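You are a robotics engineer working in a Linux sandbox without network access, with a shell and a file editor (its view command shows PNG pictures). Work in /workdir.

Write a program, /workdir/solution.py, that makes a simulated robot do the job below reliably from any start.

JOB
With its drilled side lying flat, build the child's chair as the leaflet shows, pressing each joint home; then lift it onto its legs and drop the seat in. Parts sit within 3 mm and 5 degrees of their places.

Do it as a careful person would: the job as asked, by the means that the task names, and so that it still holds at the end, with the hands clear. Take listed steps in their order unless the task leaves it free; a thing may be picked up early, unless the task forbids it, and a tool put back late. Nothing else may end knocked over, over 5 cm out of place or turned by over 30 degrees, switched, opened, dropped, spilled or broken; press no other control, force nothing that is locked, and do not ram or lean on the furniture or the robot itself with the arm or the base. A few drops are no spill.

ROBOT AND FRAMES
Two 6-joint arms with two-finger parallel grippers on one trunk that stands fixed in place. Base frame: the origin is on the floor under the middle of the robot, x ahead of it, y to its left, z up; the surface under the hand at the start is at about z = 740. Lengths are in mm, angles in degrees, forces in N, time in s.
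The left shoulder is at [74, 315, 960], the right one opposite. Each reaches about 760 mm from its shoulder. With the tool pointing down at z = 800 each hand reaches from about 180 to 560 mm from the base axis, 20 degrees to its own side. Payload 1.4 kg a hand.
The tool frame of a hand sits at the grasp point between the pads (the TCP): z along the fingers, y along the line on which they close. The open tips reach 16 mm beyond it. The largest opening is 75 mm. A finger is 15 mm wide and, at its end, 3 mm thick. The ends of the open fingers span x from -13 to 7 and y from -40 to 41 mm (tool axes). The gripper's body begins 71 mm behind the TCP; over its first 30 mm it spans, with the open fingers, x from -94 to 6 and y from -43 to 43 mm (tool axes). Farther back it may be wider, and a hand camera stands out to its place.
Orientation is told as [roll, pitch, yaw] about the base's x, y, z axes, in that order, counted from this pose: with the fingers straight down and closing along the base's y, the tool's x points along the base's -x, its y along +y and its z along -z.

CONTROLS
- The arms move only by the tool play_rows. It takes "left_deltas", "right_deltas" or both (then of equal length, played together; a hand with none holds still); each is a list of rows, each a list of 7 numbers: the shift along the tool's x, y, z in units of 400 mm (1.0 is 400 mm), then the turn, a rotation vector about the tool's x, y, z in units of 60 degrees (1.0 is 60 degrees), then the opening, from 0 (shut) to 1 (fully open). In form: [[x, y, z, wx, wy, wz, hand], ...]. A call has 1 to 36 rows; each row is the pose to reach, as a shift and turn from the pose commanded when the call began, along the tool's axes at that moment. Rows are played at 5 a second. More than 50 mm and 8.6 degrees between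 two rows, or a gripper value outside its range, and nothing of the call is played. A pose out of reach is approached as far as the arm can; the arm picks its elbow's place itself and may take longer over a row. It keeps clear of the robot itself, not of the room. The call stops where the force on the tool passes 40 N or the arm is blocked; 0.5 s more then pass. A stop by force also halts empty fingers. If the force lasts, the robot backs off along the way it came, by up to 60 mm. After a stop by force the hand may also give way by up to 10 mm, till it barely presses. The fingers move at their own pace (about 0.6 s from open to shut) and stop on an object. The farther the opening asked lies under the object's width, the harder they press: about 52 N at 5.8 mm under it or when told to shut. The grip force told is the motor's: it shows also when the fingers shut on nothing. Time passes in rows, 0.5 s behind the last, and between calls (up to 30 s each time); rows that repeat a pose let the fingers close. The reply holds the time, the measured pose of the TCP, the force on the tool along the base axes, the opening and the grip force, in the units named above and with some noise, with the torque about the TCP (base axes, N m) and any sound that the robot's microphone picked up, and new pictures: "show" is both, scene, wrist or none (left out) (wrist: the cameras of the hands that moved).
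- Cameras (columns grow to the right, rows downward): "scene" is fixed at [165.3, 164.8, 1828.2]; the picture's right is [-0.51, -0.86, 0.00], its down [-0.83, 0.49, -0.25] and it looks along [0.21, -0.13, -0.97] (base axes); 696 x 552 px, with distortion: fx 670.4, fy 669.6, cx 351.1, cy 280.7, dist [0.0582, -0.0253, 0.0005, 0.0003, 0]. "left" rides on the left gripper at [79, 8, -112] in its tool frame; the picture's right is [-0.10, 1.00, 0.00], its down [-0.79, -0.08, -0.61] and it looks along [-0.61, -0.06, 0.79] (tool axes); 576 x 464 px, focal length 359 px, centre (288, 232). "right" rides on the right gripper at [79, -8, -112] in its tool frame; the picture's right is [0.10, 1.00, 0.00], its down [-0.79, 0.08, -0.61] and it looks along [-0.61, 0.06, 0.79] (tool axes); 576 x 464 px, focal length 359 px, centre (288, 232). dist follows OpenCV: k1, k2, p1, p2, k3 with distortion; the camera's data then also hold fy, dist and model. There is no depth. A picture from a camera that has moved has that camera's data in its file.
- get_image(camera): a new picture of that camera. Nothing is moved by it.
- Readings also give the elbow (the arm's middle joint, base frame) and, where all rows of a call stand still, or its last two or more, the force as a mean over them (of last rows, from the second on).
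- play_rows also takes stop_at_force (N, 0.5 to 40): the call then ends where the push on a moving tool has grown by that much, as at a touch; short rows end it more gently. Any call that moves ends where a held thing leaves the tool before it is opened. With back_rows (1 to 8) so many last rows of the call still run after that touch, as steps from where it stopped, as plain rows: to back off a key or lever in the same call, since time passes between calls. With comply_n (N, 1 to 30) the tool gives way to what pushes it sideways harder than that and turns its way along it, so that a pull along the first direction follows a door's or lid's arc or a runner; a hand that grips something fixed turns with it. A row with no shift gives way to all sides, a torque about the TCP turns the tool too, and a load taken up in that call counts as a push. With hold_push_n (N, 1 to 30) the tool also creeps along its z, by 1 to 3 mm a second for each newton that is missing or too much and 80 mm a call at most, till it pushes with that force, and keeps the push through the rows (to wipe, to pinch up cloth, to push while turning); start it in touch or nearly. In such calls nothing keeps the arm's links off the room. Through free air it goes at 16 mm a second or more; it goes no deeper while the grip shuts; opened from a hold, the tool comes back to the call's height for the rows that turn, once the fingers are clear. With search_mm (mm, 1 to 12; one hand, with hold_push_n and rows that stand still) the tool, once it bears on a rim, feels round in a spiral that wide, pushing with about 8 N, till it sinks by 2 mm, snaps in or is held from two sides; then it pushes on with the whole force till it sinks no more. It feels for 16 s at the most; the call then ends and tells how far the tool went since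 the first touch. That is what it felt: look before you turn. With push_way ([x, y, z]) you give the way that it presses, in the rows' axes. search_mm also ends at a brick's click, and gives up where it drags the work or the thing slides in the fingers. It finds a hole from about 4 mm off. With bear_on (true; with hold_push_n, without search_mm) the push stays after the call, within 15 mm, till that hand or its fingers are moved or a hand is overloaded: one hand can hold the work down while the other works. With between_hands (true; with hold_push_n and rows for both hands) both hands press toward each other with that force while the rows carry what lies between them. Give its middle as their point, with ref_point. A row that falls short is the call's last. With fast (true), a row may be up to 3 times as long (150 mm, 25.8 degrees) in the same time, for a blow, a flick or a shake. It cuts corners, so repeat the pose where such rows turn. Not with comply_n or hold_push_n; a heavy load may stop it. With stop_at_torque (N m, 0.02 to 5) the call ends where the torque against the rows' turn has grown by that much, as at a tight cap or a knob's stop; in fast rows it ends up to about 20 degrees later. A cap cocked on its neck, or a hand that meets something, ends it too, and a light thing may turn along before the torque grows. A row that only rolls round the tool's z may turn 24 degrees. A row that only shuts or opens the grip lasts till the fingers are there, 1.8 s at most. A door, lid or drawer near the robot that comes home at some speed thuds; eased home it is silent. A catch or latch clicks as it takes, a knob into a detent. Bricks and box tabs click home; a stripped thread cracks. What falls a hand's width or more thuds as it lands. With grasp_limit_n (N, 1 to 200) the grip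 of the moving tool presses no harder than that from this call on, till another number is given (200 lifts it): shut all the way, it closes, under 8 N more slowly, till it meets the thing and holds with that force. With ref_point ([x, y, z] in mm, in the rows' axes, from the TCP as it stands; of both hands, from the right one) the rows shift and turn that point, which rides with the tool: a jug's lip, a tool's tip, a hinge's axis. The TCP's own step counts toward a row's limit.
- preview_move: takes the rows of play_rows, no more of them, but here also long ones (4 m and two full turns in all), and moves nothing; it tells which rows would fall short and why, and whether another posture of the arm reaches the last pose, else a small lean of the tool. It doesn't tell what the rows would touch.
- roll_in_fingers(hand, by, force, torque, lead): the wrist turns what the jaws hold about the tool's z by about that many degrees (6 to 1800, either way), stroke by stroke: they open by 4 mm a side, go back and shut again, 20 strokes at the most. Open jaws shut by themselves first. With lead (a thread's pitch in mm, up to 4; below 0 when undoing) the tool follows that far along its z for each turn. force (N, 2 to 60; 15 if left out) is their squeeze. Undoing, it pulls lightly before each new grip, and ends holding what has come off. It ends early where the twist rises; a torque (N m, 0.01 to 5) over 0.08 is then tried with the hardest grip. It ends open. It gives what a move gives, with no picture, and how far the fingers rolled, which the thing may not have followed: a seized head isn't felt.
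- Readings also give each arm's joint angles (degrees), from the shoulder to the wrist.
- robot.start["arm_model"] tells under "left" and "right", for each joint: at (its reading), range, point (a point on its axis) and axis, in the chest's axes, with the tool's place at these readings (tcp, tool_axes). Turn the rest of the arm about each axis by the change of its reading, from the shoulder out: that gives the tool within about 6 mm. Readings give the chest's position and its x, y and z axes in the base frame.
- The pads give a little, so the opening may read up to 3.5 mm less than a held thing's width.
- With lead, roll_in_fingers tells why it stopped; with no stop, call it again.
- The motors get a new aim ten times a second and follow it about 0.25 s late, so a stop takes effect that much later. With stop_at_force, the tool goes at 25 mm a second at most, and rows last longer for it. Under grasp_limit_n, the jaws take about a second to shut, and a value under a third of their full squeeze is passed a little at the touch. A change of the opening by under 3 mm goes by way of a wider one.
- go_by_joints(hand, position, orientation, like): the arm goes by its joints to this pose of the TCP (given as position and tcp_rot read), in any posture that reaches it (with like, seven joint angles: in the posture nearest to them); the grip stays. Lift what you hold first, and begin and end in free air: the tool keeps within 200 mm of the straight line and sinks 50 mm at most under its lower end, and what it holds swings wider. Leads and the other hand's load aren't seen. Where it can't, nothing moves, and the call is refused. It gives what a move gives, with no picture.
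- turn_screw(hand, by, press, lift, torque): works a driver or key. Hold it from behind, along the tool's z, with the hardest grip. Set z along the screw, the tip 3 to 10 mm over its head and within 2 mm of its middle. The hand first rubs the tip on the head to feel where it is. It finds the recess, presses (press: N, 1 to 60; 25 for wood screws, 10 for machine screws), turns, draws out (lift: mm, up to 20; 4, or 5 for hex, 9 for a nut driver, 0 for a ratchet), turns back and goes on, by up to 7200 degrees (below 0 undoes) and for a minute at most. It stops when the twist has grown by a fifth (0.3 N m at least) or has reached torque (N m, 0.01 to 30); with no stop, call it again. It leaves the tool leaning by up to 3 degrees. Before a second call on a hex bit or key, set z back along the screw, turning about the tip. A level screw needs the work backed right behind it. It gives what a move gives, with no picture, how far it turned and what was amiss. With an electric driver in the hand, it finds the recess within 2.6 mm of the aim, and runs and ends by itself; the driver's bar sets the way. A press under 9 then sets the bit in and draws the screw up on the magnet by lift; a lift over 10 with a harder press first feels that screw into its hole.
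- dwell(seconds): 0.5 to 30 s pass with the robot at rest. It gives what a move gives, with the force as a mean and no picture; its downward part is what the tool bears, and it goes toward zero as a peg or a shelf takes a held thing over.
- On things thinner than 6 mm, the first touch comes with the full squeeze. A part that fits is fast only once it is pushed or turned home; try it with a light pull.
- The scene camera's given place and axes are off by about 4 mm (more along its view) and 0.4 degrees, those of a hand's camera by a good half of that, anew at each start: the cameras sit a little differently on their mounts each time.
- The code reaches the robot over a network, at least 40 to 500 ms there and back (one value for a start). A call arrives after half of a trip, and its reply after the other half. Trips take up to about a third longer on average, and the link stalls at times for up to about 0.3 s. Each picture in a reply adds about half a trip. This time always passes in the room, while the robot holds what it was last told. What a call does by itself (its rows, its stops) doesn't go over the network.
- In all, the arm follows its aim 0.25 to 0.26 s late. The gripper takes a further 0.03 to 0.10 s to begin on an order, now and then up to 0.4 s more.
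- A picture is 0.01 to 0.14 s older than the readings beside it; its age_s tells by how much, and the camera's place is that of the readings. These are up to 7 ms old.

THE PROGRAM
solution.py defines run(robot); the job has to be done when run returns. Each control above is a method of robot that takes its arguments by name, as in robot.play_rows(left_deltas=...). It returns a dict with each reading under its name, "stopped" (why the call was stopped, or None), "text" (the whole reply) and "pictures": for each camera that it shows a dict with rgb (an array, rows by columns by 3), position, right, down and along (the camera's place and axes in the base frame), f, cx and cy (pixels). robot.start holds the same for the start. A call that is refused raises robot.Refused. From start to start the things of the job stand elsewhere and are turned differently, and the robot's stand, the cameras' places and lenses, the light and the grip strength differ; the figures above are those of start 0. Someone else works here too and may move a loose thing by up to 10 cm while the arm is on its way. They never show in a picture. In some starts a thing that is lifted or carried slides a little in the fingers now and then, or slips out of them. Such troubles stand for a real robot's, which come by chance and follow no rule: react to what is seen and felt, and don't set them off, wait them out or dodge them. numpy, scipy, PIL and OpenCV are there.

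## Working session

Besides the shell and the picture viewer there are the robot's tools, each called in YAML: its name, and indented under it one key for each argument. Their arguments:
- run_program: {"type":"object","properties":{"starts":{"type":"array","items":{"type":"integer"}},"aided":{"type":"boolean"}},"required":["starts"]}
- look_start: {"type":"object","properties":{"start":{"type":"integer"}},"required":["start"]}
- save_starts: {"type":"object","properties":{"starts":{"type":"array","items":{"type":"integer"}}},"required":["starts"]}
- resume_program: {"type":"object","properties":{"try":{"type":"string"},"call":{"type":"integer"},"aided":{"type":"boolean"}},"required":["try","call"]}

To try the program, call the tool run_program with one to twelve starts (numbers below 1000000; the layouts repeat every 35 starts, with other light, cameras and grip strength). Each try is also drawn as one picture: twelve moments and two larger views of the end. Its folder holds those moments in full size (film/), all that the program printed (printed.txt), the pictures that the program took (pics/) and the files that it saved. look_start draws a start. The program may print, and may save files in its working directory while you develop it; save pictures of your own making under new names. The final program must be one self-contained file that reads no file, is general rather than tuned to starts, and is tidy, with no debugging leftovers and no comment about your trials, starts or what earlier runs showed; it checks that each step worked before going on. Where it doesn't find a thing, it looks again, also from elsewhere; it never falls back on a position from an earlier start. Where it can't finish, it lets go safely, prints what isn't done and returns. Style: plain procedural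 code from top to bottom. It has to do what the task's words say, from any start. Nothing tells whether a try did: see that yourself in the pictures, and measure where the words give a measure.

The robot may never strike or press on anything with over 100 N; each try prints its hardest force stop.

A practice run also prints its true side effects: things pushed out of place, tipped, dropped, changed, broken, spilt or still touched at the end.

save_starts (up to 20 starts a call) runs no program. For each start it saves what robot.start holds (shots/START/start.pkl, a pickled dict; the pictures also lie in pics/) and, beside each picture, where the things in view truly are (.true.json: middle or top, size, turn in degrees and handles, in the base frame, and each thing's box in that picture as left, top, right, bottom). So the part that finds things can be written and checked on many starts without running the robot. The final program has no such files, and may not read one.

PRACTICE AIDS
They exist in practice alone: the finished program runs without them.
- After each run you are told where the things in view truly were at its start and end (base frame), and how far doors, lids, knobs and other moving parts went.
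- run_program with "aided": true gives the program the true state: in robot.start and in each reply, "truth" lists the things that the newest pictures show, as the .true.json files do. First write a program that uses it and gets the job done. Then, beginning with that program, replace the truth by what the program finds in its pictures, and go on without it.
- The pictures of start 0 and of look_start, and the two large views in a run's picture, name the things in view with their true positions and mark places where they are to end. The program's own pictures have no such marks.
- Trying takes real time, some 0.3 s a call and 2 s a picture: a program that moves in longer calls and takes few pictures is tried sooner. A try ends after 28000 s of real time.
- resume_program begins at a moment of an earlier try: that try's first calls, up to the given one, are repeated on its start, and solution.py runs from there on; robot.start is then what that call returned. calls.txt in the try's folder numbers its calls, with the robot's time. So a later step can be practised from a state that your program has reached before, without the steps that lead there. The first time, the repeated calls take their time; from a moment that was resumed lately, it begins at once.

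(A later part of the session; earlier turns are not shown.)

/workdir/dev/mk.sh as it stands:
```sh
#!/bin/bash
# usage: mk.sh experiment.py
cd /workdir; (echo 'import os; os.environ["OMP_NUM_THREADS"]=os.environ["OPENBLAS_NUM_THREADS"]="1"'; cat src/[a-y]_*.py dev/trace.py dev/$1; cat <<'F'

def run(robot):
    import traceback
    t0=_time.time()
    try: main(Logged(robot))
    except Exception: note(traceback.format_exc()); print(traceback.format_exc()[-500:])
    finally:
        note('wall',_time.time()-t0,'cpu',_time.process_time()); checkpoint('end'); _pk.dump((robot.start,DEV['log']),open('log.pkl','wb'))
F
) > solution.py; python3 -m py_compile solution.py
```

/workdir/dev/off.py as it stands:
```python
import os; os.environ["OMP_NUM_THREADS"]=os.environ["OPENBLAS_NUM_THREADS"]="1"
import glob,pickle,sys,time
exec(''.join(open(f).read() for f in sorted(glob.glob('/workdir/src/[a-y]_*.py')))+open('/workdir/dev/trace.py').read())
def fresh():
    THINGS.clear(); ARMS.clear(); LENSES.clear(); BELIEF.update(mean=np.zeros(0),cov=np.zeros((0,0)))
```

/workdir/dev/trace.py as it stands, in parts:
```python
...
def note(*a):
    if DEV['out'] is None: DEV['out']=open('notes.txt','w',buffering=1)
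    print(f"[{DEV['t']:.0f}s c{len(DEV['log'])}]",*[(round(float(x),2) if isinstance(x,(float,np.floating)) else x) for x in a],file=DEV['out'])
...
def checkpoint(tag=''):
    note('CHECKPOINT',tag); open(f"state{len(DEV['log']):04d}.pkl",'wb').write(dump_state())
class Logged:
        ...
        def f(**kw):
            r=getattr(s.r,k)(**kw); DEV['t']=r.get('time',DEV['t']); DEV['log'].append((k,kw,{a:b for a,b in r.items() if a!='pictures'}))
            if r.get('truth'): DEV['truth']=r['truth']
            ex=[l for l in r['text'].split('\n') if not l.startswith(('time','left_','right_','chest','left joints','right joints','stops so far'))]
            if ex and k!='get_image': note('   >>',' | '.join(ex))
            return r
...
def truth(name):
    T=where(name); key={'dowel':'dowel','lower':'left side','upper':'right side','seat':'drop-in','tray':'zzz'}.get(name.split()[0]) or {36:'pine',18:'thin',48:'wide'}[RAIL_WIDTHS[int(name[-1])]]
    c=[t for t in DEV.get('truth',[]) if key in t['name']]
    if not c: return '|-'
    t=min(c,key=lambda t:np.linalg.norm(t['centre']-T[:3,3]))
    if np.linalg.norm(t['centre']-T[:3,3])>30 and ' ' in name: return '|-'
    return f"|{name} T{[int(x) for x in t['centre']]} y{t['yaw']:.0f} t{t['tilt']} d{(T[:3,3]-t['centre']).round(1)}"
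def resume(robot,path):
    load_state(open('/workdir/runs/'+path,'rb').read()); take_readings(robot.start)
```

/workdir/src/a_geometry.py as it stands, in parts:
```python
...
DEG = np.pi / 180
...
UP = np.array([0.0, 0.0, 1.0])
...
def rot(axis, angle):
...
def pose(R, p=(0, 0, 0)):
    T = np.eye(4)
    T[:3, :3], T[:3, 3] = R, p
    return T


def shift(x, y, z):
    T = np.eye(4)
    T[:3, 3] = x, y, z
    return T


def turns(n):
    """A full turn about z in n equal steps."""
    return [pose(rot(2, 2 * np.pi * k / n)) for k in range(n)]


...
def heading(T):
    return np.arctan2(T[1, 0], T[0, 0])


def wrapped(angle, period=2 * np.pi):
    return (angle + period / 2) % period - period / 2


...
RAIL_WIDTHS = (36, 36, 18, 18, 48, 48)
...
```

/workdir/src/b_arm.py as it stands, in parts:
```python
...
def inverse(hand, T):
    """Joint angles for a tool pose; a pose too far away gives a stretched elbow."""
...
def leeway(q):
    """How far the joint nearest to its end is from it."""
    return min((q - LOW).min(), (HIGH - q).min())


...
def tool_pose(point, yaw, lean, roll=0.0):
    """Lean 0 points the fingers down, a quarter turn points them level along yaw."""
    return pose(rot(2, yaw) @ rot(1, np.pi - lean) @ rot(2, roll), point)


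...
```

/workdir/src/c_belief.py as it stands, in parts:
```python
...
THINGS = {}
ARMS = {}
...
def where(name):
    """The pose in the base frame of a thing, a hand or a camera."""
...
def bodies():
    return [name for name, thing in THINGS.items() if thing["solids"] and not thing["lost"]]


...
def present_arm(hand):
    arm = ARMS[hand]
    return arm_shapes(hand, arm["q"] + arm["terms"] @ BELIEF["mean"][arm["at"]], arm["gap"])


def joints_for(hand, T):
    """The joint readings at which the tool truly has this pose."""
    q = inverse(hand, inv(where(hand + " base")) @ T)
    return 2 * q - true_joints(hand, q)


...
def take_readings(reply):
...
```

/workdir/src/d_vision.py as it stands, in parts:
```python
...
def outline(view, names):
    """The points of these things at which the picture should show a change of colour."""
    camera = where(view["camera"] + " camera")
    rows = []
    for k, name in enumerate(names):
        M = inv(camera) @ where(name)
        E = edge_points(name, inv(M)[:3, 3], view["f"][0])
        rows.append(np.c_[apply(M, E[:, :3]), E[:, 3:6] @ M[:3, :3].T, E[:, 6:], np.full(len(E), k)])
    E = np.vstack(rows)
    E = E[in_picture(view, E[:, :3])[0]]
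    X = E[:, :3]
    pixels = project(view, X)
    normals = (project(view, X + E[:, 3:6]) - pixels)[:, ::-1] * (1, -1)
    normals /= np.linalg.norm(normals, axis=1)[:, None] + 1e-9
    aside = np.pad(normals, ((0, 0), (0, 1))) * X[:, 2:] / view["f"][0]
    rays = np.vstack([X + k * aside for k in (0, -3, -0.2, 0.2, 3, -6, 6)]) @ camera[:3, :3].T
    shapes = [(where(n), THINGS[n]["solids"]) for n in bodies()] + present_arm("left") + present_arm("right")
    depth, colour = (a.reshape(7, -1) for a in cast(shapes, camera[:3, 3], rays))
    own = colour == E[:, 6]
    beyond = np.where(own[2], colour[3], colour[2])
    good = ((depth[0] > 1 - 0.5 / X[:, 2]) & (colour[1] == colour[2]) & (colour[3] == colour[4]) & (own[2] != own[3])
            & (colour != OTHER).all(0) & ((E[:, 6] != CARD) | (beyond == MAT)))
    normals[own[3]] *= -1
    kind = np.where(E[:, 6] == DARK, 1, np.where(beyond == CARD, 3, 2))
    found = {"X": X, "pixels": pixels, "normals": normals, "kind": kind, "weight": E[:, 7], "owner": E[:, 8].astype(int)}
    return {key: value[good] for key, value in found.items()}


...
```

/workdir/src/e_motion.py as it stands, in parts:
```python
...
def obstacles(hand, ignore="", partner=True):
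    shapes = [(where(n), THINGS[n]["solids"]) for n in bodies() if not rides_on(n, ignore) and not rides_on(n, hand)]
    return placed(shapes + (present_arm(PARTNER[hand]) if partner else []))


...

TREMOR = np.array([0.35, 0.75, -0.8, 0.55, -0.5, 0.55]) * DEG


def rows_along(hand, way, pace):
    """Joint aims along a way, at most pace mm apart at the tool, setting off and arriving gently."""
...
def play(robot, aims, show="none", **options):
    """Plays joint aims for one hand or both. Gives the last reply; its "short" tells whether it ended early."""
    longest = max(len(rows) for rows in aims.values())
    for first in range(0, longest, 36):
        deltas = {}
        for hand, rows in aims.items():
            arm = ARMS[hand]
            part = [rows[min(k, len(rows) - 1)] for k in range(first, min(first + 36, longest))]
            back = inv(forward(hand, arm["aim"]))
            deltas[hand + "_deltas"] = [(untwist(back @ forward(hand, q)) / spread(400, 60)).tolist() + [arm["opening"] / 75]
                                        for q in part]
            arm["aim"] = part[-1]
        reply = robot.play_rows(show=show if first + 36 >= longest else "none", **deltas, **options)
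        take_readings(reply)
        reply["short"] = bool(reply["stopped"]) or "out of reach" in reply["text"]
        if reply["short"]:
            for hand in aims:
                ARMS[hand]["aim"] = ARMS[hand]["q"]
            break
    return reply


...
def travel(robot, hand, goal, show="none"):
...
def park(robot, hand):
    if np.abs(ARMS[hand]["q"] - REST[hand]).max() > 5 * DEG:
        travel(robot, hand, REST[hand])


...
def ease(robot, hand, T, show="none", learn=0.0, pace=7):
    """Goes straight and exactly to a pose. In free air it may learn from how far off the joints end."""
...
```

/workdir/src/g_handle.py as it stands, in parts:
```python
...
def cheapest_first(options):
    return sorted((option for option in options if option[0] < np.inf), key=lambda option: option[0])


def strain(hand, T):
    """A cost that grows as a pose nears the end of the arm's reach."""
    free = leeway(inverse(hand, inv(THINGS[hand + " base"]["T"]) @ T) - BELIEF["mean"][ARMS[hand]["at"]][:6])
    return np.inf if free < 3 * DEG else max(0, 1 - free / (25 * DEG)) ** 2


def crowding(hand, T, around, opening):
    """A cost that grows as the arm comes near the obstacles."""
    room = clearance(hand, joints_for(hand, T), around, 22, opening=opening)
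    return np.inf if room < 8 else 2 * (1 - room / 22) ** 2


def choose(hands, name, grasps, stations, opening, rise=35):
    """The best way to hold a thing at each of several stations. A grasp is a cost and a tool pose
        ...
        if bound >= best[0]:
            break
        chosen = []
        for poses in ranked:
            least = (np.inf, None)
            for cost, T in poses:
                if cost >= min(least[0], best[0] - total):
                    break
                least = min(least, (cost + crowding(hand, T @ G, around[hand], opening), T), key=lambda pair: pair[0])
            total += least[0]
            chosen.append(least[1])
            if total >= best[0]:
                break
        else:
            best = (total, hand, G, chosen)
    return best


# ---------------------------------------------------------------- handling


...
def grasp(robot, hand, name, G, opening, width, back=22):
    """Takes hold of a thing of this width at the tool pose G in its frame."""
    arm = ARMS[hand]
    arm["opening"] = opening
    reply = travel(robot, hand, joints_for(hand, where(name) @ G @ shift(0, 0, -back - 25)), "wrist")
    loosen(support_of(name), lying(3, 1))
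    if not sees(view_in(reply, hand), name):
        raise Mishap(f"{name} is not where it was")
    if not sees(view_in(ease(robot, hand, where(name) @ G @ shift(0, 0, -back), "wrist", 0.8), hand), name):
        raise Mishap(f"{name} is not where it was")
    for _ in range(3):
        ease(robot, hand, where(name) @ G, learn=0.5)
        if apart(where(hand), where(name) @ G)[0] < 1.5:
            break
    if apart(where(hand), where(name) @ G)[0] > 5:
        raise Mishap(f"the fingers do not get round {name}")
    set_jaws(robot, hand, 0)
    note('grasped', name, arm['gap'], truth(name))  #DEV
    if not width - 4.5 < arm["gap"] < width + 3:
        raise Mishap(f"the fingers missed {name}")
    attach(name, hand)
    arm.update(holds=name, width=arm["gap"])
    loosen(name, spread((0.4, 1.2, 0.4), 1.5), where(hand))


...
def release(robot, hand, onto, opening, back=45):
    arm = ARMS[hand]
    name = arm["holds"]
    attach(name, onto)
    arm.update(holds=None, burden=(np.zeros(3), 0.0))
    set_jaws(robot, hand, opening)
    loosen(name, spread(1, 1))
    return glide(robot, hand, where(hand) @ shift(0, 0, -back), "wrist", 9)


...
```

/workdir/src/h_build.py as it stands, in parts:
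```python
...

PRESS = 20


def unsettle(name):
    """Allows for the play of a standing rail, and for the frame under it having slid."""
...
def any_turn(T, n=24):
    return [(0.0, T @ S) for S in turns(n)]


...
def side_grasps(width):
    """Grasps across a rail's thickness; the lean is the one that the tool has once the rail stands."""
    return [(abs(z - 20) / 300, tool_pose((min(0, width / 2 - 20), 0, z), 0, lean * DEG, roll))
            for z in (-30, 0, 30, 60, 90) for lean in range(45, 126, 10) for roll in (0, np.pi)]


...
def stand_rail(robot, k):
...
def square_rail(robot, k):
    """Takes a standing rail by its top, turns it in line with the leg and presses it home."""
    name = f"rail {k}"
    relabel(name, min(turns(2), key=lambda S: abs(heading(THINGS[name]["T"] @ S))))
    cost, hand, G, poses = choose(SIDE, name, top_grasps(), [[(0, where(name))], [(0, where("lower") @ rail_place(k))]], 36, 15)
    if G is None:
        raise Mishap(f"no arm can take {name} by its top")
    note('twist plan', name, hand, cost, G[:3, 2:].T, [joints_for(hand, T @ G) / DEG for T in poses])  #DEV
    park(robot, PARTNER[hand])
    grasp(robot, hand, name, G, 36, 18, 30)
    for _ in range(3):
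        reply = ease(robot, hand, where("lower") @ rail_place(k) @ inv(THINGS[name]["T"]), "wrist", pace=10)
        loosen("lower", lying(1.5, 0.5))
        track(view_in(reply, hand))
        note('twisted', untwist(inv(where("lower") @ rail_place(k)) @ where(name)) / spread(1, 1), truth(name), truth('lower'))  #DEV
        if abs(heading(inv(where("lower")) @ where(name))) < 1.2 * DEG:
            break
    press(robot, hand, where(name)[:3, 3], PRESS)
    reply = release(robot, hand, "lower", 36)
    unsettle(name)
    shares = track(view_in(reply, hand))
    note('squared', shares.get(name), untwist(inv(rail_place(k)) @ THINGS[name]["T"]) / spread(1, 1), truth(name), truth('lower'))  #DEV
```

View /workdir/v/m.png

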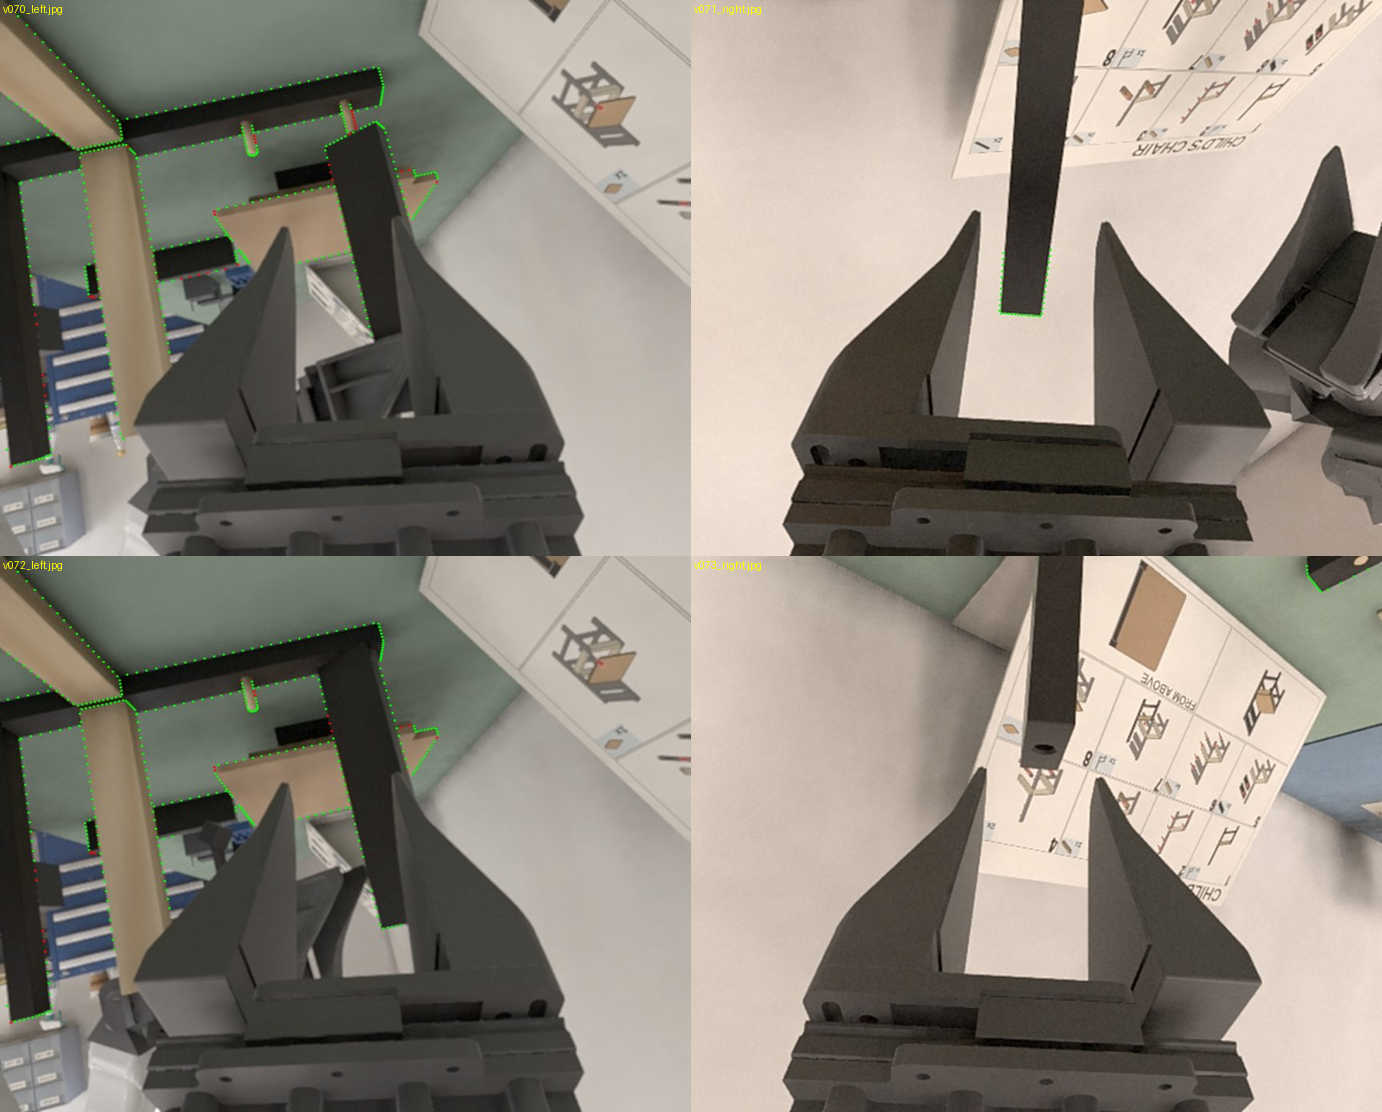

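```bash
cd /workdir; python3 - <<'E'
p='/workdir/src/d_vision.py'; s=open(p).read()
s=s.replace('''    shapes = [(where(n), THINGS[n]["solids"]) for n in bodies()] + present_arm("left") + present_arm("right")
''','''    shapes = [(where(n), THINGS[n]["solids"]) for n in bodies() if n != "room"] + present_arm("left") + present_arm("right")
''')
open(p,'w').write(s)
E
cat > dev/e9.py <<'E'
def plan_rail(k, target):
    source = where(f"rail {k}")
    flips = [(0.0, source @ S @ pose(rot(0, a))) for S in turns(2) for a in (0, np.pi)]
    flips=[f for f in flips if f[1][0,2]<0]
    yaws = [(0.5 * abs(wrapped(heading(S), np.pi)), target @ S) for S in turns(24)]
    return choose(["right"], f"rail {k}", side_grasps(RAIL_WIDTHS[k]), [flips, yaws], 36, 50)
_press=press
def press(robot,h,p,F):
    n=ARMS[h]['holds']
    for F in (4,8,12,16,22):
        _press(robot,h,p,F); A=where(h)
        r=ease(robot,h,shift(0,0,12)@A,'both'); note('pull',truth(n),truth('lower'))
        r=ease(robot,h,A,'both'); note('back',truth(n),truth('lower'))
def main(robot):
    resume(robot,'012_start0/state0096.pkl')
    for k in (0,):
        park(robot,'left')
        stand_rail(robot,k); checkpoint('stood')
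        square_rail(robot,k); checkpoint('squared')
E
dev/mk.sh e9.py
```

```text
(no output)
```

resume_program:
  try: "012_start0"
  call: 104
  aided: true

```text
start 0: the program ran to its end; ended at 288 s after 1 calls; force stops 0; side effects: none; picture: runs/016_start0/film.png
truly, at the start (base frame, mm): left side frame middle [422.0, 3.0, 749.0], turned -87.0 degrees; chair dowel middle [449.0, 378.0, 765.0], turned -90.0 degrees; chair dowel middle [449.0, 346.0, 765.0], turned -90.0 degrees; chair dowel middle [449.0, 314.0, 765.0], turned -90.0 degrees; chair dowel middle [449.0, 282.0, 765.0], turned -90.0 degrees; chair dowel middle [494.0, 378.0, 765.0], turned -90.0 degrees; chair dowel middle [494.0, 346.0, 765.0], turned -90.0 degrees; chair dowel middle [494.0, 314.0, 765.0], turned -90.0 degrees; chair dowel middle [494.0, 282.0, 765.0], turned -90.0 degrees; chair dowel middle [539.0, 378.0, 765.0], turned -90.0 degrees; chair dowel middle [539.0, 346.0, 765.0], turned -90.0 degrees; chair dowel middle [539.0, 314.0, 765.0], turned -90.0 degrees; chair dowel middle [539.0, 282.0, 765.0], turned -90.0 degrees; drop-in seat middle [575.0, -280.0, 797.0], turned -90.0 degrees; pine seat rail middle [303.0, -159.0, 758.0], turned -93.0 degrees; pine seat rail middle [302.0, -206.0, 758.0], turned -87.0 degrees
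truly, at the end (base frame, mm): left side frame middle [423.0, 0.0, 749.0], turned -87.0 degrees; chair dowel middle [392.0, 95.0, 764.0], turned -132.0 degrees; chair dowel middle [400.0, -97.0, 764.0], turned -177.0 degrees; chair dowel middle [513.0, -92.0, 764.0], turned -147.0 degrees; chair dowel middle [596.0, -88.0, 764.0], turned -103.0 degrees; chair dowel middle [494.0, 378.0, 765.0], turned -90.0 degrees; chair dowel middle [494.0, 346.0, 765.0], turned -90.0 degrees; chair dowel middle [305.0, 91.0, 764.0], turned -132.0 degrees; chair dowel middle [313.0, -101.0, 764.0], turned -147.0 degrees; chair dowel middle [539.0, 378.0, 765.0], turned -90.0 degrees; chair dowel middle [539.0, 346.0, 765.0], turned -90.0 degrees; chair dowel middle [539.0, 314.0, 765.0], turned -90.0 degrees; chair dowel middle [539.0, 282.0, 765.0], turned -90.0 degrees; drop-in seat middle [575.0, -280.0, 797.0], turned -90.0 degrees; pine seat rail middle [303.0, -159.0, 758.0], turned -93.0 degrees; pine seat rail middle [302.0, -206.0, 758.0], turned -87.0 degrees
^^^^^^^^^^^^^^
  File "solution.py", line 1229, in grasp
    reply = travel(robot, hand, joints_for(hand, where(name) @ G @ shift(0, 0, -back - 25)), "wrist")
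  File "solution.py", line 933, in travel
    way = [ARMS[hand]["aim"]] + [aim_at(hand, q) for q in route(hand, goal)]
                                                          ~~~~~^^^^^^^^^^^^
  File "solution.py", line 884, in route
    raise Mishap(f"the {hand} arm finds no free way")
<run_path>.Mishap: the right arm finds no free way
```

```bash
cd /workdir; cat runs/016_start0/notes.txt | grep -v -E " ease |view" | cut -c1-200 | head -120
```

```text
[288s c1] rail plan rail 0 1.29 [[  0.82   0.    -0.57]
 [ -2.     0.   -30.  ]] [array([ 23.67,  13.61, 156.46, -25.16,  10.79,  19.19]), array([  68.98,   54.17,   83.23,   28.46,   52.75, -102.87])] -12.41
[288s c1] Traceback (most recent call last):
  File "solution.py", line 1507, in run
    try: main(Logged(robot))
         ~~~~^^^^^^^^^^^^^^^
  File "solution.py", line 1501, in main
    stand_rail(robot,k); checkpoint('stood')
    ~~~~~~~~~~^^^^^^^^^
  File "solution.py", line 1400, in stand_rail
    grasp(robot, hand, name, G, 36, 18, 35)
    ~~~~~^^^^^^^^^^^^^^^^^^^^^^^^^^^^^^^^^^
  File "solution.py", line 1229, in grasp
    reply = travel(robot, hand, joints_for(hand, where(name) @ G @ shift(0, 0, -back - 25)), "wrist")
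  File "solution.py", line 933, in travel
    way = [ARMS[hand]["aim"]] + [aim_at(hand, q) for q in route(hand, goal)]
                                                          ~~~~~^^^^^^^^^^^^
  File "solution.py", line 884, in route
    raise Mishap(f"the {hand} arm finds no free way")
<run_path>.Mishap: the right arm finds no free way

[288s c1] wall 14.16 cpu 10.95
[288s c1] CHECKPOINT end
```

```bash
cd /workdir; python3 - <<'E'
p='/workdir/src/g_handle.py'; s=open(p).read()
s=s.replace('''                least = min(least, (cost + crowding(hand, T @ G, around[hand], opening), T), key=lambda pair: pair[0])
''','''                for height in (0, rise):
                    if cost < least[0]:
                        cost += crowding(hand, shift(0, 0, height) @ T @ G, around[hand], opening)
                if cost < least[0]:
                    least = (cost, T)
''')
s=s.replace('''# ---------------------------------------------------------------- handling
''','''def way_out(hand, T, distance):
    """The direction in which open fingers best leave a grasp: back along the tool, or more upward."""
    around, options = obstacles(hand), []
    for up in (0, 0.3, 0.6, 1):
        way = up * UP - (1 - up) * T[:3, 2]
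        way /= np.linalg.norm(way)
        poses = [shift(*way * s) @ T for s in np.linspace(0, distance, 5)[1:]]
        costs = [min(strain(hand, P) + crowding(hand, P, around, ARMS[hand]["opening"]), 9) for P in poses]
        options.append((0.3 * up + np.mean(costs), way))
    return cheapest_first(options)[0][1]


# ---------------------------------------------------------------- handling
''')
s=s.replace('''    reply = travel(robot, hand, joints_for(hand, where(name) @ G @ shift(0, 0, -back - 25)), "wrist")''','''    way = way_out(hand, where(name) @ G, back + 22)
    reply = travel(robot, hand, joints_for(hand, shift(*way * (back + 22)) @ where(name) @ G), "wrist")''')
s=s.replace('where(name) @ G @ shift(0, 0, -back), "wrist", 0.8)','shift(*way * back) @ where(name) @ G, "wrist", 0.8)')
s=s.replace('where(hand) @ shift(0, 0, -back), "wrist", 9)','shift(*way_out(hand, where(hand), back) * back) @ where(hand), "wrist", 9)')
open(p,'w').write(s)
E
dev/mk.sh e9.py
```

```text
(no output)
```

resume_program:
  try: "012_start0"
  call: 104
  aided: true

```text
start 0: the program ran to its end; ended at 400 s after 46 calls; force stops 0; side effects: none; picture: runs/017_start0/film.png
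truly, at the start (base frame, mm): left side frame middle [422.0, 3.0, 749.0], turned -87.0 degrees; chair dowel middle [449.0, 378.0, 765.0], turned -90.0 degrees; chair dowel middle [449.0, 346.0, 765.0], turned -90.0 degrees; chair dowel middle [449.0, 314.0, 765.0], turned -90.0 degrees; chair dowel middle [449.0, 282.0, 765.0], turned -90.0 degrees; chair dowel middle [494.0, 378.0, 765.0], turned -90.0 degrees; chair dowel middle [494.0, 346.0, 765.0], turned -90.0 degrees; chair dowel middle [494.0, 314.0, 765.0], turned -90.0 degrees; chair dowel middle [494.0, 282.0, 765.0], turned -90.0 degrees; chair dowel middle [539.0, 378.0, 765.0], turned -90.0 degrees; chair dowel middle [539.0, 346.0, 765.0], turned -90.0 degrees; chair dowel middle [539.0, 314.0, 765.0], turned -90.0 degrees; chair dowel middle [539.0, 282.0, 765.0], turned -90.0 degrees; drop-in seat middle [575.0, -280.0, 797.0], turned -90.0 degrees; pine seat rail middle [303.0, -159.0, 758.0], turned -93.0 degrees; pine seat rail middle [302.0, -206.0, 758.0], turned -87.0 degrees
truly, at the end (base frame, mm): left side frame middle [426.0, 2.0, 749.0], turned -87.0 degrees; chair dowel middle [404.0, -96.0, 764.0], turned -177.0 degrees; chair dowel middle [516.0, -90.0, 764.0], turned -146.0 degrees; chair dowel middle [599.0, -86.0, 764.0], turned -102.0 degrees; chair dowel middle [494.0, 378.0, 765.0], turned -90.0 degrees; chair dowel middle [494.0, 346.0, 765.0], turned -90.0 degrees; chair dowel middle [307.0, 91.0, 764.0], turned -132.0 degrees; chair dowel middle [316.0, -100.0, 764.0], turned -147.0 degrees; chair dowel middle [539.0, 378.0, 765.0], turned -90.0 degrees; chair dowel middle [539.0, 346.0, 765.0], turned -90.0 degrees; chair dowel middle [539.0, 314.0, 765.0], turned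 -90.0 degrees; chair dowel middle [539.0, 282.0, 765.0], turned -90.0 degrees; drop-in seat middle [575.0, -280.0, 797.0], turned -90.0 degrees; pine seat rail middle [303.0, -159.0, 758.0], turned -93.0 degrees; pine seat rail middle [393.0, 96.0, 868.0], turned -87.0 degrees; thin stretcher middle [327.0, -255.0, 749.0], turned -95.0 degrees
```

```bash
cd /workdir; cat runs/017_start0/notes.txt | grep -v -E " ease |view" | cut -c1-200 | head -120
```

```text
[288s c1] rail plan rail 0 1.39 [[  0.91   0.    -0.42]
 [ -2.     0.   -30.  ]] [array([ 21.28,  15.43, 147.02,  -8.26,   6.65,  18.67]), array([ 30.82,  67.61,  63.24,  50.1 , -66.25,  87.9 ])] 122.59
[300s c5] grasped rail 0 17.3 |rail 0 T[302, -206, 758] y-87 t90 d[ 0.3 -1.5  0.1]
[314s c9] look [ 5.27 -3.02 53.09] [0.23 0.22 0.35] 1.0 0.99 |rail 0 T[394, 93, 921] y-148 t1 d[-0.3 -1.4 -0. ] |lower T[423, 0, 749] y-87 t0 d[ 0.4 -1.2  0. ]
[316s c11] look [ 0.44 -0.29 32.6 ] [0.19 0.18 0.33] 1.0 1.0 |rail 0 T[393, 94, 900] y-148 t1 d[-1.3 -1.5  0.5] |lower T[423, 0, 749] y-87 t0 d[ 0.4 -1.3  0. ]
[320s c12] entered [ 1.74 -0.2  17.84] |rail 0 T[393, 95, 886] y-148 t0 d[-0.4 -2.1 -0.2]
[322s c13] entered [ 1.67 -0.05  2.64] |rail 0 T[393, 95, 871] y-148 t1 d[-0.4 -2.4 -0.4]
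[324s c14] entered [2.14 1.25 1.38] |rail 0 T[393, 95, 869] y-148 t1 d[ 0.3 -1.8  0.3]
[328s c17] placed 0.98 [-0.38  0.36  0.03 -0.14  0.02 -1.62] |rail 0 T[391, 96, 869] y-148 t0 d[ 1.  -2.4 -1. ] |lower T[424, 1, 749] y-88 t0 d[ 0.  -1.7  0. ]
[328s c17] CHECKPOINT stood
[328s c17] twist plan rail 0 left 0.2 [[  0.34   0.    -0.94]
 [  0.     0.   102.  ]] [array([-31.1 ,  16.84,  86.83,  56.8 ,   9.45,  25.23]), array([-33.38,  17.48,  85.85,  58.48, -11.41, -35.54])]
[346s c23] grasped rail 0 17.3 |rail 0 T[391, 96, 869] y-149 t1 d[-0.  -2.4 -0.8]
[352s c24] twisted [-0.26 -0.3   0.26  0.21  0.31 -0.3 ] |rail 0 T[391, 95, 869] y-88 t0 d[ 0.6 -1.  -0.7] |lower T[424, 1, 749] y-88 t0 d[ 0.2 -1.3  0. ]
[355s c25] press 4 [ 0.21 -0.22  3.57] [391.93  94.06 969.55]
[359s c27] pull |rail 0 T[390, 96, 879] y-88 t0 d[ 0.6 -0.7 -0.3] |lower T[424, 1, 749] y-88 t0 d[ 0.2 -1.3  0. ]
[361s c28] back |rail 0 T[391, 96, 869] y-88 t0 d[ 0.8 -1.4 -0.8] |lower T[424, 1, 749] y-88 t0 d[ 0.2 -1.3  0. ]
[363s c29]    >> heard: snap
[363s c29] press 8 [-1.69  1.64  5.34] [391.69  94.22 967.87]
[367s c31] pull |rail 0 T[391, 100, 874] y-88 t1 d[ 0.3 -1.2 -0.6] |lower T[422, 8, 753] y-88 t1 d[ 2.2 -8.3 -4. ]
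[369s c32] back |rail 0 T[392, 95, 868] y-87 t0 d[-0.  -0.8 -0.8] |lower T[424, 1, 749] y-87 t0 d[ 0.2 -1.3  0. ]
[372s c33] press 12 [-1.36  0.9   9.61] [392.05  94.5  967.09]
[376s c35] pull |rail 0 T[391, 100, 874] y-88 t1 d[ 0.2 -1.3 -0.4] |lower T[422, 8, 753] y-88 t1 d[ 2.2 -8.3 -4. ]
[378s c36] back |rail 0 T[392, 96, 868] y-87 t0 d[-0.3 -1.1 -0.8] |lower T[425, 2, 749] y-87 t0 d[-0.8 -2.3  0. ]
[381s c37] press 16 [-0.16  0.49 14.24] [391.38  94.93 966.21]
[385s c39] pull |rail 0 T[392, 100, 874] y-88 t1 d[ 0.  -1.  -0.2] |lower T[423, 8, 753] y-88 t1 d[ 1.2 -8.3 -4. ]
[387s c40] back |rail 0 T[392, 96, 868] y-87 t0 d[ 0.2 -1.  -0.8] |lower T[425, 1, 749] y-87 t0 d[-0.8 -1.3  0. ]
[390s c41] press 22 [-0.7   0.49 19.98] [390.88  95.55 965.07]
[394s c43] pull |rail 0 T[391, 101, 875] y-87 t1 d[-0.  -1.  -0.8] |lower T[422, 9, 753] y-87 t1 d[ 2.2 -9.3 -4. ]
[396s c44] back |rail 0 T[393, 96, 868] y-87 t0 d[ 0.1 -0.8 -0.7] |lower T[426, 2, 749] y-87 t0 d[-1.8 -2.3  0. ]
[400s c46] squared 0.86 [-0.21 -0.05 -0.02  0.01 -0.01 -0.17] |rail 0 T[393, 96, 868] y-87 t0 d[-0.  -1.5 -0. ] |lower T[426, 2, 749] y-87 t0 d[ 0.5 -1.8  0. ]
[400s c46] CHECKPOINT squared
[400s c46] wall 221.67 cpu 8.09
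[400s c46] CHECKPOINT end
```

```bash
cd /workdir; cat > dev/layouts.py <<'E'
import json,glob,numpy as np
def layout(s):
    out={}
    for f in glob.glob(f'/workdir/shots/{s}/pics/*.true.json'):
        d=json.load(open(f))
        for t in d['things']: out[(t['name'],tuple(t['centre']))]=t
    return list(out.values())
if __name__=='__main__':
  for s in range(35):
    L=layout(s); f=lambda k:' '.join(f"({t['centre'][0]:.0f},{t['centre'][1]:.0f},{t['yaw']+90:.0f})" for t in sorted(L,key=lambda t:-t['centre'][1]) if k in t['name'])
    print(s,'L',f('left side'),'U',f('right side'),'S',f('drop-in'),'P',f('pine'),'T',f('thin'),'W',f('wide'))
E
python3 dev/layouts.py
cat > /tmp/a.py <<'E'
exec(open('/workdir/dev/off.py').read())
os.chdir('/tmp')
np.set_printoptions(precision=0)
for z in (-30,20,90):
  for lean in (30,40,50,60,70,80,90,100):
    G=tool_pose((0,0,z),0,lean*DEG,np.pi); out=[]
    for r in range(300,680,30):
        out.append(max(min(leeway(inverse('right',shift(60+r,-300,868+h)@S@G)) for h in (0,45)) for S in turns(72))/DEG)
    print(z,lean,np.array(out))
print(list(range(300,680,30)))
E
python3 /tmp/a.py
```

```text
0 L (422,3,3) U  S (575,-280,0) P (303,-159,-3) (302,-206,3) T  W 
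1 L (400,-78,-1) U  S (575,-380,0) P (335,-237,-6) (310,-303,5) T  W 
2 L (413,25,1) U  S (575,-280,0) P (383,-125,-1) (309,-175,6) T  W 
3 L (510,-42,-5) U  S (675,-330,0) P (414,-204,0) (418,-255,-3) T  W 
4 L (447,-108,-3) U  S (625,-380,0) P (369,-257,3) (376,-304,3) T (370,-354,-1) (368,-403,0) W (342,-441,1)
5 L (383,-93,6) U  S (575,-380,0) P (314,-254,0) (301,-298,-4) T  W 
6 L (479,-2,1) U  S (675,-280,0) P (414,-154,0) (411,-199,5) T  W 
7 L (417,-89,3) U  S (575,-380,0) P (333,-262,2) (315,-312,0) T  W 
8 L (441,-137,-7) U  S (625,-430,0) P (343,-305,0) (359,-365,-1) T  W 
9 L (468,-54,4) U  S (625,-330,0) P (364,-204,0) (373,-262,2) T  W 
10 L (475,-116,1) U  S (675,-430,0) P (400,-281,-10) (419,-349,-2) T  W 
11 L (375,37,0) U  S (575,-230,0) P (278,-109,1) (319,-161,-1) T  W 
12 L (479,-42,-6) U  S (675,-330,0) P (405,-213,-1) (396,-268,0) T  W 
13 L (420,-55,-4) U  S (575,-330,0) P (314,-204,0) (334,-245,0) T  W 
14 L (400,-83,6) U  S (575,-380,0) P (289,-257,4) (314,-303,0) T  W 
15 L (519,-75,1) U  S (675,-380,0) P (424,-239,-8) (434,-307,-6) T  W 
16 L (492,56,-2) U  S (675,-230,0) P (416,-108,-1) (414,-153,0) T  W 
17 L (497,-55,4) U  S (675,-330,0) P (414,-204,0) (428,-258,5) T  W 
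18 L (498,26,-3) U  S (675,-280,0) P (403,-137,-8) (421,-213,2) T  W 
19 L (480,10,2) U  S (675,-280,0) P (414,-143,0) (431,-187,-4) T  W 
20 L (413,-30,2) U  S (575,-330,0) P (295,-201,2) (283,-256,-1) T  W 
21 L (405,70,1) U  S (575,-230,0) P (313,-76,0) (276,-145,-1) T  W 
22 L (422,-29,-3) U  S (575,-330,0) P (333,-197,1) (311,-259,-3) T  W 
23 L (477,-28,5) U  S (675,-330,0) P (399,-182,1) (434,-236,4) T  W 
24 L (373,-1,184) U  S (575,-280,0) P (315,-164,-3) (288,-209,-3) T  W 
25 L (449,-52,-4) U  S (625,-330,0) P (354,-201,0) (331,-246,3) T  W 
26 L (483,-32,1) U  S (625,-330,0) P (373,-179,3) (383,-256,3) T  W 
27 L (420,-55,-3) U  S (575,-330,0) P (319,-204,1) (309,-252,3) T  W 
28 L (499,10,5) U  S (675,-280,0) P (427,-159,-5) (414,-203,0) T  W 
29 L (419,19,5) U  S (575,-280,0) P (315,-158,-1) (298,-210,3) T  W 
30 L (370,-132,0) U  S (575,-430,0) P (305,-288,4) (333,-342,4) T  W 
31 L (494,-159,1) U  S (675,-430,0) P (418,-310,5) (414,-353,0) T  W 
32 L (456,8,-6) U  S (625,-280,0) P (383,-155,0) (333,-193,0) T  W 
33 L (378,25,-2) U  S (575,-280,0) P (304,-140,-12) (332,-210,-1) T  W 
34 L (417,-138,1) U  S (625,-430,0) P (340,-298,11) (377,-360,-3) T  W 
-30 30 [38. 35. 34. 32. 30. 29. 25. 21. 17.  7. -4. -8. -8.]
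-30 40 [39. 39. 38. 36. 34. 31. 26. 23. 22. 14.  1. -8. -8.]
-30 50 [39. 39. 37. 35. 34. 31. 27. 25. 23. 14.  5. -4. -8.]
-30 60 [32. 31. 30. 29. 29. 29. 28. 26. 24. 12.  5. -5. -8.]
-30 70 [24. 23. 22. 21. 20. 19. 19. 18. 18. 12.  4. -8. -8.]
-30 80 [15. 13. 11. 10.  9.  8.  8.  8.  8.  8. -8. -8. -8.]
-30 90 [ -6. -12. -20. -26. -37. -47. -62. -62. -62. -62. -62. -62. -62.]
-30 100 [-39. -47. -57. -50. -43. -38. -32. -28. -26. -15. -16. -12.  -8.]
20 30 [31. 30. 28. 26. 24. 23. 21. 15. 13.  1. -8. -8. -8.]
20 40 [32. 33. 32. 29. 27. 26. 24. 20. 15.  7. -0. -8. -8.]
20 50 [37. 33. 34. 33. 31. 28. 26. 24. 17. 14.  5. -8. -8.]
20 60 [30. 29. 29. 28. 28. 28. 28. 26. 23. 12.  1. -8. -8.]
20 70 [22. 21. 20. 19. 18. 18. 18. 18. 18.  8.  4. -8. -8.]
20 80 [12. 13. 11. 10.  9.  8.  8.  8.  8.  8. -8. -8. -8.]
20 90 [-12. -17. -25. -31. -40. -48. -62. -62. -62. -62. -62. -62. -62.]
20 100 [-42. -50. -56. -48. -42. -38. -32. -28. -26. -15. -12.  -8.  -8.]
90 30 [21. 19. 19. 19. 17. 15. 11.  9.  2. -8. -8. -8. -8.]
90 40 [24. 22. 23. 23. 21. 19. 17. 13.  8.  0. -8. -8. -8.]
90 50 [27. 25. 26. 26. 23. 21. 18. 17. 15.  6. -3. -8. -8.]
90 60 [28. 28. 28. 28. 25. 21. 18. 16. 14. 10.  1. -8. -8.]
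90 70 [19. 19. 18. 19. 18. 18. 18. 18. 15.  7. -8. -8. -8.]
90 80 [ 9. 10.  9.  9.  9.  8.  8.  8.  8.  8. -8. -8. -8.]
90 90 [-24. -28. -34. -39. -48. -55. -62. -62. -62. -62. -62. -62. -62.]
90 100 [-49. -56. -48. -41. -36. -33. -32. -24. -24. -15.  -8.  -8.  -8.]
[300, 330, 360, 390, 420, 450, 480, 510, 540, 570, 600, 630, 660]
```

```bash
cd /workdir; ls runs/015_start0/pics | grep png | head -8 | tr '\n' ' '; ls runs/017_start0/pics | grep left.png | tr '\n' ' '; grep view runs/017_start0/notes.txt | cut -c1-40 | tr '\n' ' '; python3 - <<'E'
import cv2,numpy as np
a=[cv2.imread(f) for f in ('runs/015_start0/v002_left.jpg','runs/017_start0/v012_left.jpg')]
cv2.imwrite('v/m.png',cv2.resize(np.hstack([x[60:330,300:570] for x in a]),None,fx=2,fy=2,interpolation=cv2.INTER_CUBIC))
E
```

```text
166_left.png 169_left.png 170_left.png 174_left.png 178_left.png 181_right.png 182_right.png 185_right.png 139_left.png 148_left.png 149_left.png 152_left.png 158_left.png 161_left.png 162_left.png 166_left.png 170_left.png 171_left.png 174_left.png 175_left.png 178_left.png 179_left.png 182_left.png 183_left.png 186_left.png 187_left.png 189_left.png [292s c2]   view 1 right 9 rail 1:0.58 [295s c3]   view 2 right 9 rail 2:0.59 [302s c6]   view 3 right 10 rail 0:1.00  [309s c7]   view 4 right 10 rail 0:0.96 [314s c8]   view 5 right 10 rail 0:0.98 [314s c9]   view 6 left 15 rail 0:1.00 d [316s c10]   view 7 right 7 rail 0:0.98 [316s c11]   view 8 left 14 rail 0:1.00 [328s c16]   view 9 right 9  [328s c17]   view 10 left 13  [337s c19]   view 11 left 12  [340s c20]   view 12 left 12  [352s c24]   view 13 left 13 rail 0:1.00 [400s c46]   view 14 left 14 tray:0.67 
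```

View /workdir/v/m.png

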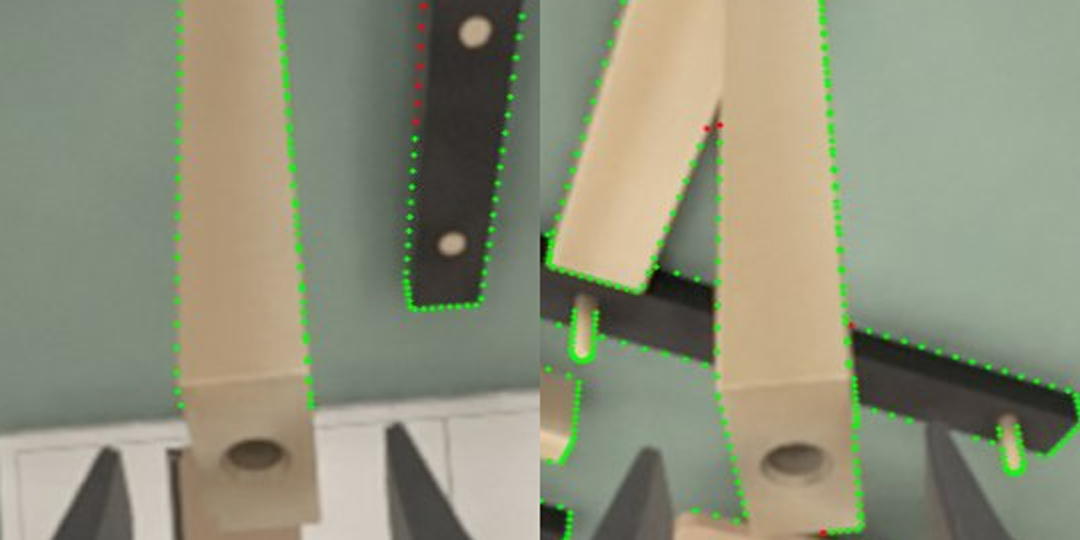

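```bash
cd /workdir; python3 - <<'E'
p='/workdir/src/h_build.py'; s=open(p).read()
s=s.replace('''    flips = [(0.0, source @ S @ pose(rot(0, a))) for S in turns(2) for a in (0, np.pi)]
''','''    flips = any_turn(source @ pose(rot(0, np.pi * (source[0, 2] > 0))), 2)
''')
s=s.replace('for z in (-30, 0, 30, 60, 90) for lean in range(45, 126, 10)','for z in (-60, -30, 0, 30, 60, 90) for lean in range(35, 116, 10)')
s=s.replace('''    press(robot, hand, where(name)[:3, 3], PRESS)
''','''    for force in (12, 20, 28):
        press(robot, hand, where(name)[:3, 3], force)
        if "snap" in HEARD:
            break
''').replace('''    grasp(robot, hand, name, G, 36, 18, 30)
''','''    HEARD.clear()
    grasp(robot, hand, name, G, 36, 18, 30)
''').replace('PRESS = 20\n\n\n','')
open(p,'w').write(s)
p='/workdir/src/e_motion.py'; s=open(p).read()
s=s.replace('''0.55]) * DEG

''','''0.55]) * DEG
HEARD = []

''',1).replace('''        take_readings(reply)
''','''        take_readings(reply)
        HEARD.extend(["snap"] * reply["text"].count("snap"))
''')
open(p,'w').write(s)
E
cat > dev/e9.py <<'E'
def main(robot):
    resume(robot,'017_start0/state0046.pkl')
    for k in (1,2,3,5,4):
        park(robot,'left')
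        stand_rail(robot,k); checkpoint('stood')
        square_rail(robot,k); checkpoint('squared')
E
dev/mk.sh e9.py
```

```text
(no output)
```

resume_program:
  try: "017_start0"
  call: 150
  aided: true

```text
start 0: the program ran to its end; ended at 473 s after 26 calls; force stops 0; side effects: none; picture: runs/018_start0/film.png
truly, at the start (base frame, mm): left side frame middle [422.0, 3.0, 749.0], turned -87.0 degrees; chair dowel middle [449.0, 378.0, 765.0], turned -90.0 degrees; chair dowel middle [449.0, 346.0, 765.0], turned -90.0 degrees; chair dowel middle [449.0, 314.0, 765.0], turned -90.0 degrees; chair dowel middle [449.0, 282.0, 765.0], turned -90.0 degrees; chair dowel middle [494.0, 378.0, 765.0], turned -90.0 degrees; chair dowel middle [494.0, 346.0, 765.0], turned -90.0 degrees; chair dowel middle [494.0, 314.0, 765.0], turned -90.0 degrees; chair dowel middle [494.0, 282.0, 765.0], turned -90.0 degrees; chair dowel middle [539.0, 378.0, 765.0], turned -90.0 degrees; chair dowel middle [539.0, 346.0, 765.0], turned -90.0 degrees; chair dowel middle [539.0, 314.0, 765.0], turned -90.0 degrees; chair dowel middle [539.0, 282.0, 765.0], turned -90.0 degrees; drop-in seat middle [575.0, -280.0, 797.0], turned -90.0 degrees; pine seat rail middle [303.0, -159.0, 758.0], turned -93.0 degrees; pine seat rail middle [302.0, -206.0, 758.0], turned -87.0 degrees
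truly, at the end (base frame, mm): left side frame middle [427.0, 3.0, 749.0], turned -87.0 degrees; chair dowel middle [518.0, -88.0, 764.0], turned -146.0 degrees; chair dowel middle [600.0, -84.0, 764.0], turned -102.0 degrees; chair dowel middle [494.0, 378.0, 765.0], turned -90.0 degrees; chair dowel middle [494.0, 346.0, 765.0], turned -90.0 degrees; chair dowel middle [307.0, 93.0, 764.0], turned -132.0 degrees; chair dowel middle [318.0, -99.0, 764.0], turned -153.0 degrees; chair dowel middle [539.0, 378.0, 765.0], turned -90.0 degrees; chair dowel middle [539.0, 346.0, 765.0], turned -90.0 degrees; chair dowel middle [539.0, 314.0, 765.0], turned -90.0 degrees; chair dowel middle [539.0, 282.0, 765.0], turned -90.0 degrees; drop-in seat middle [575.0, -280.0, 797.0], turned -90.0 degrees; pine seat rail middle [405.0, -94.0, 868.0], turned 94.0 degrees; pine seat rail middle [394.0, 97.0, 868.0], turned -87.0 degrees; thin stretcher middle [327.0, -255.0, 749.0], turned -95.0 degrees; thin stretcher middle [338.0, -304.0, 749.0], turned -92.0 degrees
Traceback (most recent call last):
  File "solution.py", line 1514, in run
    try: main(Logged(robot))
         ~~~~^^^^^^^^^^^^^^^
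  File "solution.py", line 1508, in main
    stand_rail(robot,k); checkpoint('stood')
    ~~~~~~~~~~^^^^^^^^^
  File "solution.py", line 1412, in stand_rail
    raise Mishap(f"no arm can take {name} to its dowel")
<run_path>.Mishap: no arm can take rail 2 to its dowel
```

```bash
cd /workdir; cat runs/018_start0/notes.txt | grep -v -E " ease |view| look |entered|CHECK|grasped" | cut -c1-190 | head -70
```

```text
[404s c1] rail plan rail 1 1.39 [[  0.91   0.    -0.42]
 [ -2.     0.   -30.  ]] [array([ 30.44,  19.18, 140.81,  -3.18,  12.5 ,  32.9 ]), array([  56.78,   40.61,  122.89,    1.53,   63.3 , -102.69])] -26.87
[443s c17] placed None [ 0.37  0.13  0.01 -0.11 -0.02 -0.25] |rail 1 T[406, -95, 869] y63 t0 d[-0.7 -0.7 -0.7] |lower T[428, 2, 749] y-87 t0 d[-0.4 -0.4  0.2]
[443s c17] twist plan rail 1 right 0.3 [[  0.5    0.    -0.87]
 [  0.     0.   102.  ]] [array([36.81, 18.45, 85.4 , 59.93, 25.62, 62.14]), array([34.32, 11.2 , 95.82, 44.54, 13.88, 29.32])]
[465s c22] twisted [-0.14  1.09  0.28 -0.43 -0.05 -0.05] |rail 1 T[405, -94, 869] y94 t0 d[-0.3 -1.3 -0.3] |lower T[428, 2, 749] y-87 t0 d[-0.6 -1.   0.3]
[468s c23]    >> heard: snap
[468s c23] press 12 [-1.56 -1.73  8.96] [402.89 -95.95 966.3 ]
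[473s c26] squared 1.0 [-0.27 -0.04 -0.02  0.04 -0.02  0.55] |rail 1 T[405, -94, 868] y94 t0 d[-1.  -2.   0.4] |lower T[427, 3, 749] y-87 t0 d[-0.1 -1.6  0.3]
[473s c26] Traceback (most recent call last):
  File "solution.py", line 1514, in run
    try: main(Logged(robot))
         ~~~~^^^^^^^^^^^^^^^
  File "solution.py", line 1508, in main
    stand_rail(robot,k); checkpoint('stood')
    ~~~~~~~~~~^^^^^^^^^
  File "solution.py", line 1412, in stand_rail
    raise Mishap(f"no arm can take {name} to its dowel")
<run_path>.Mishap: no arm can take rail 2 to its dowel

[473s c26] wall 110.37 cpu 10.5
```

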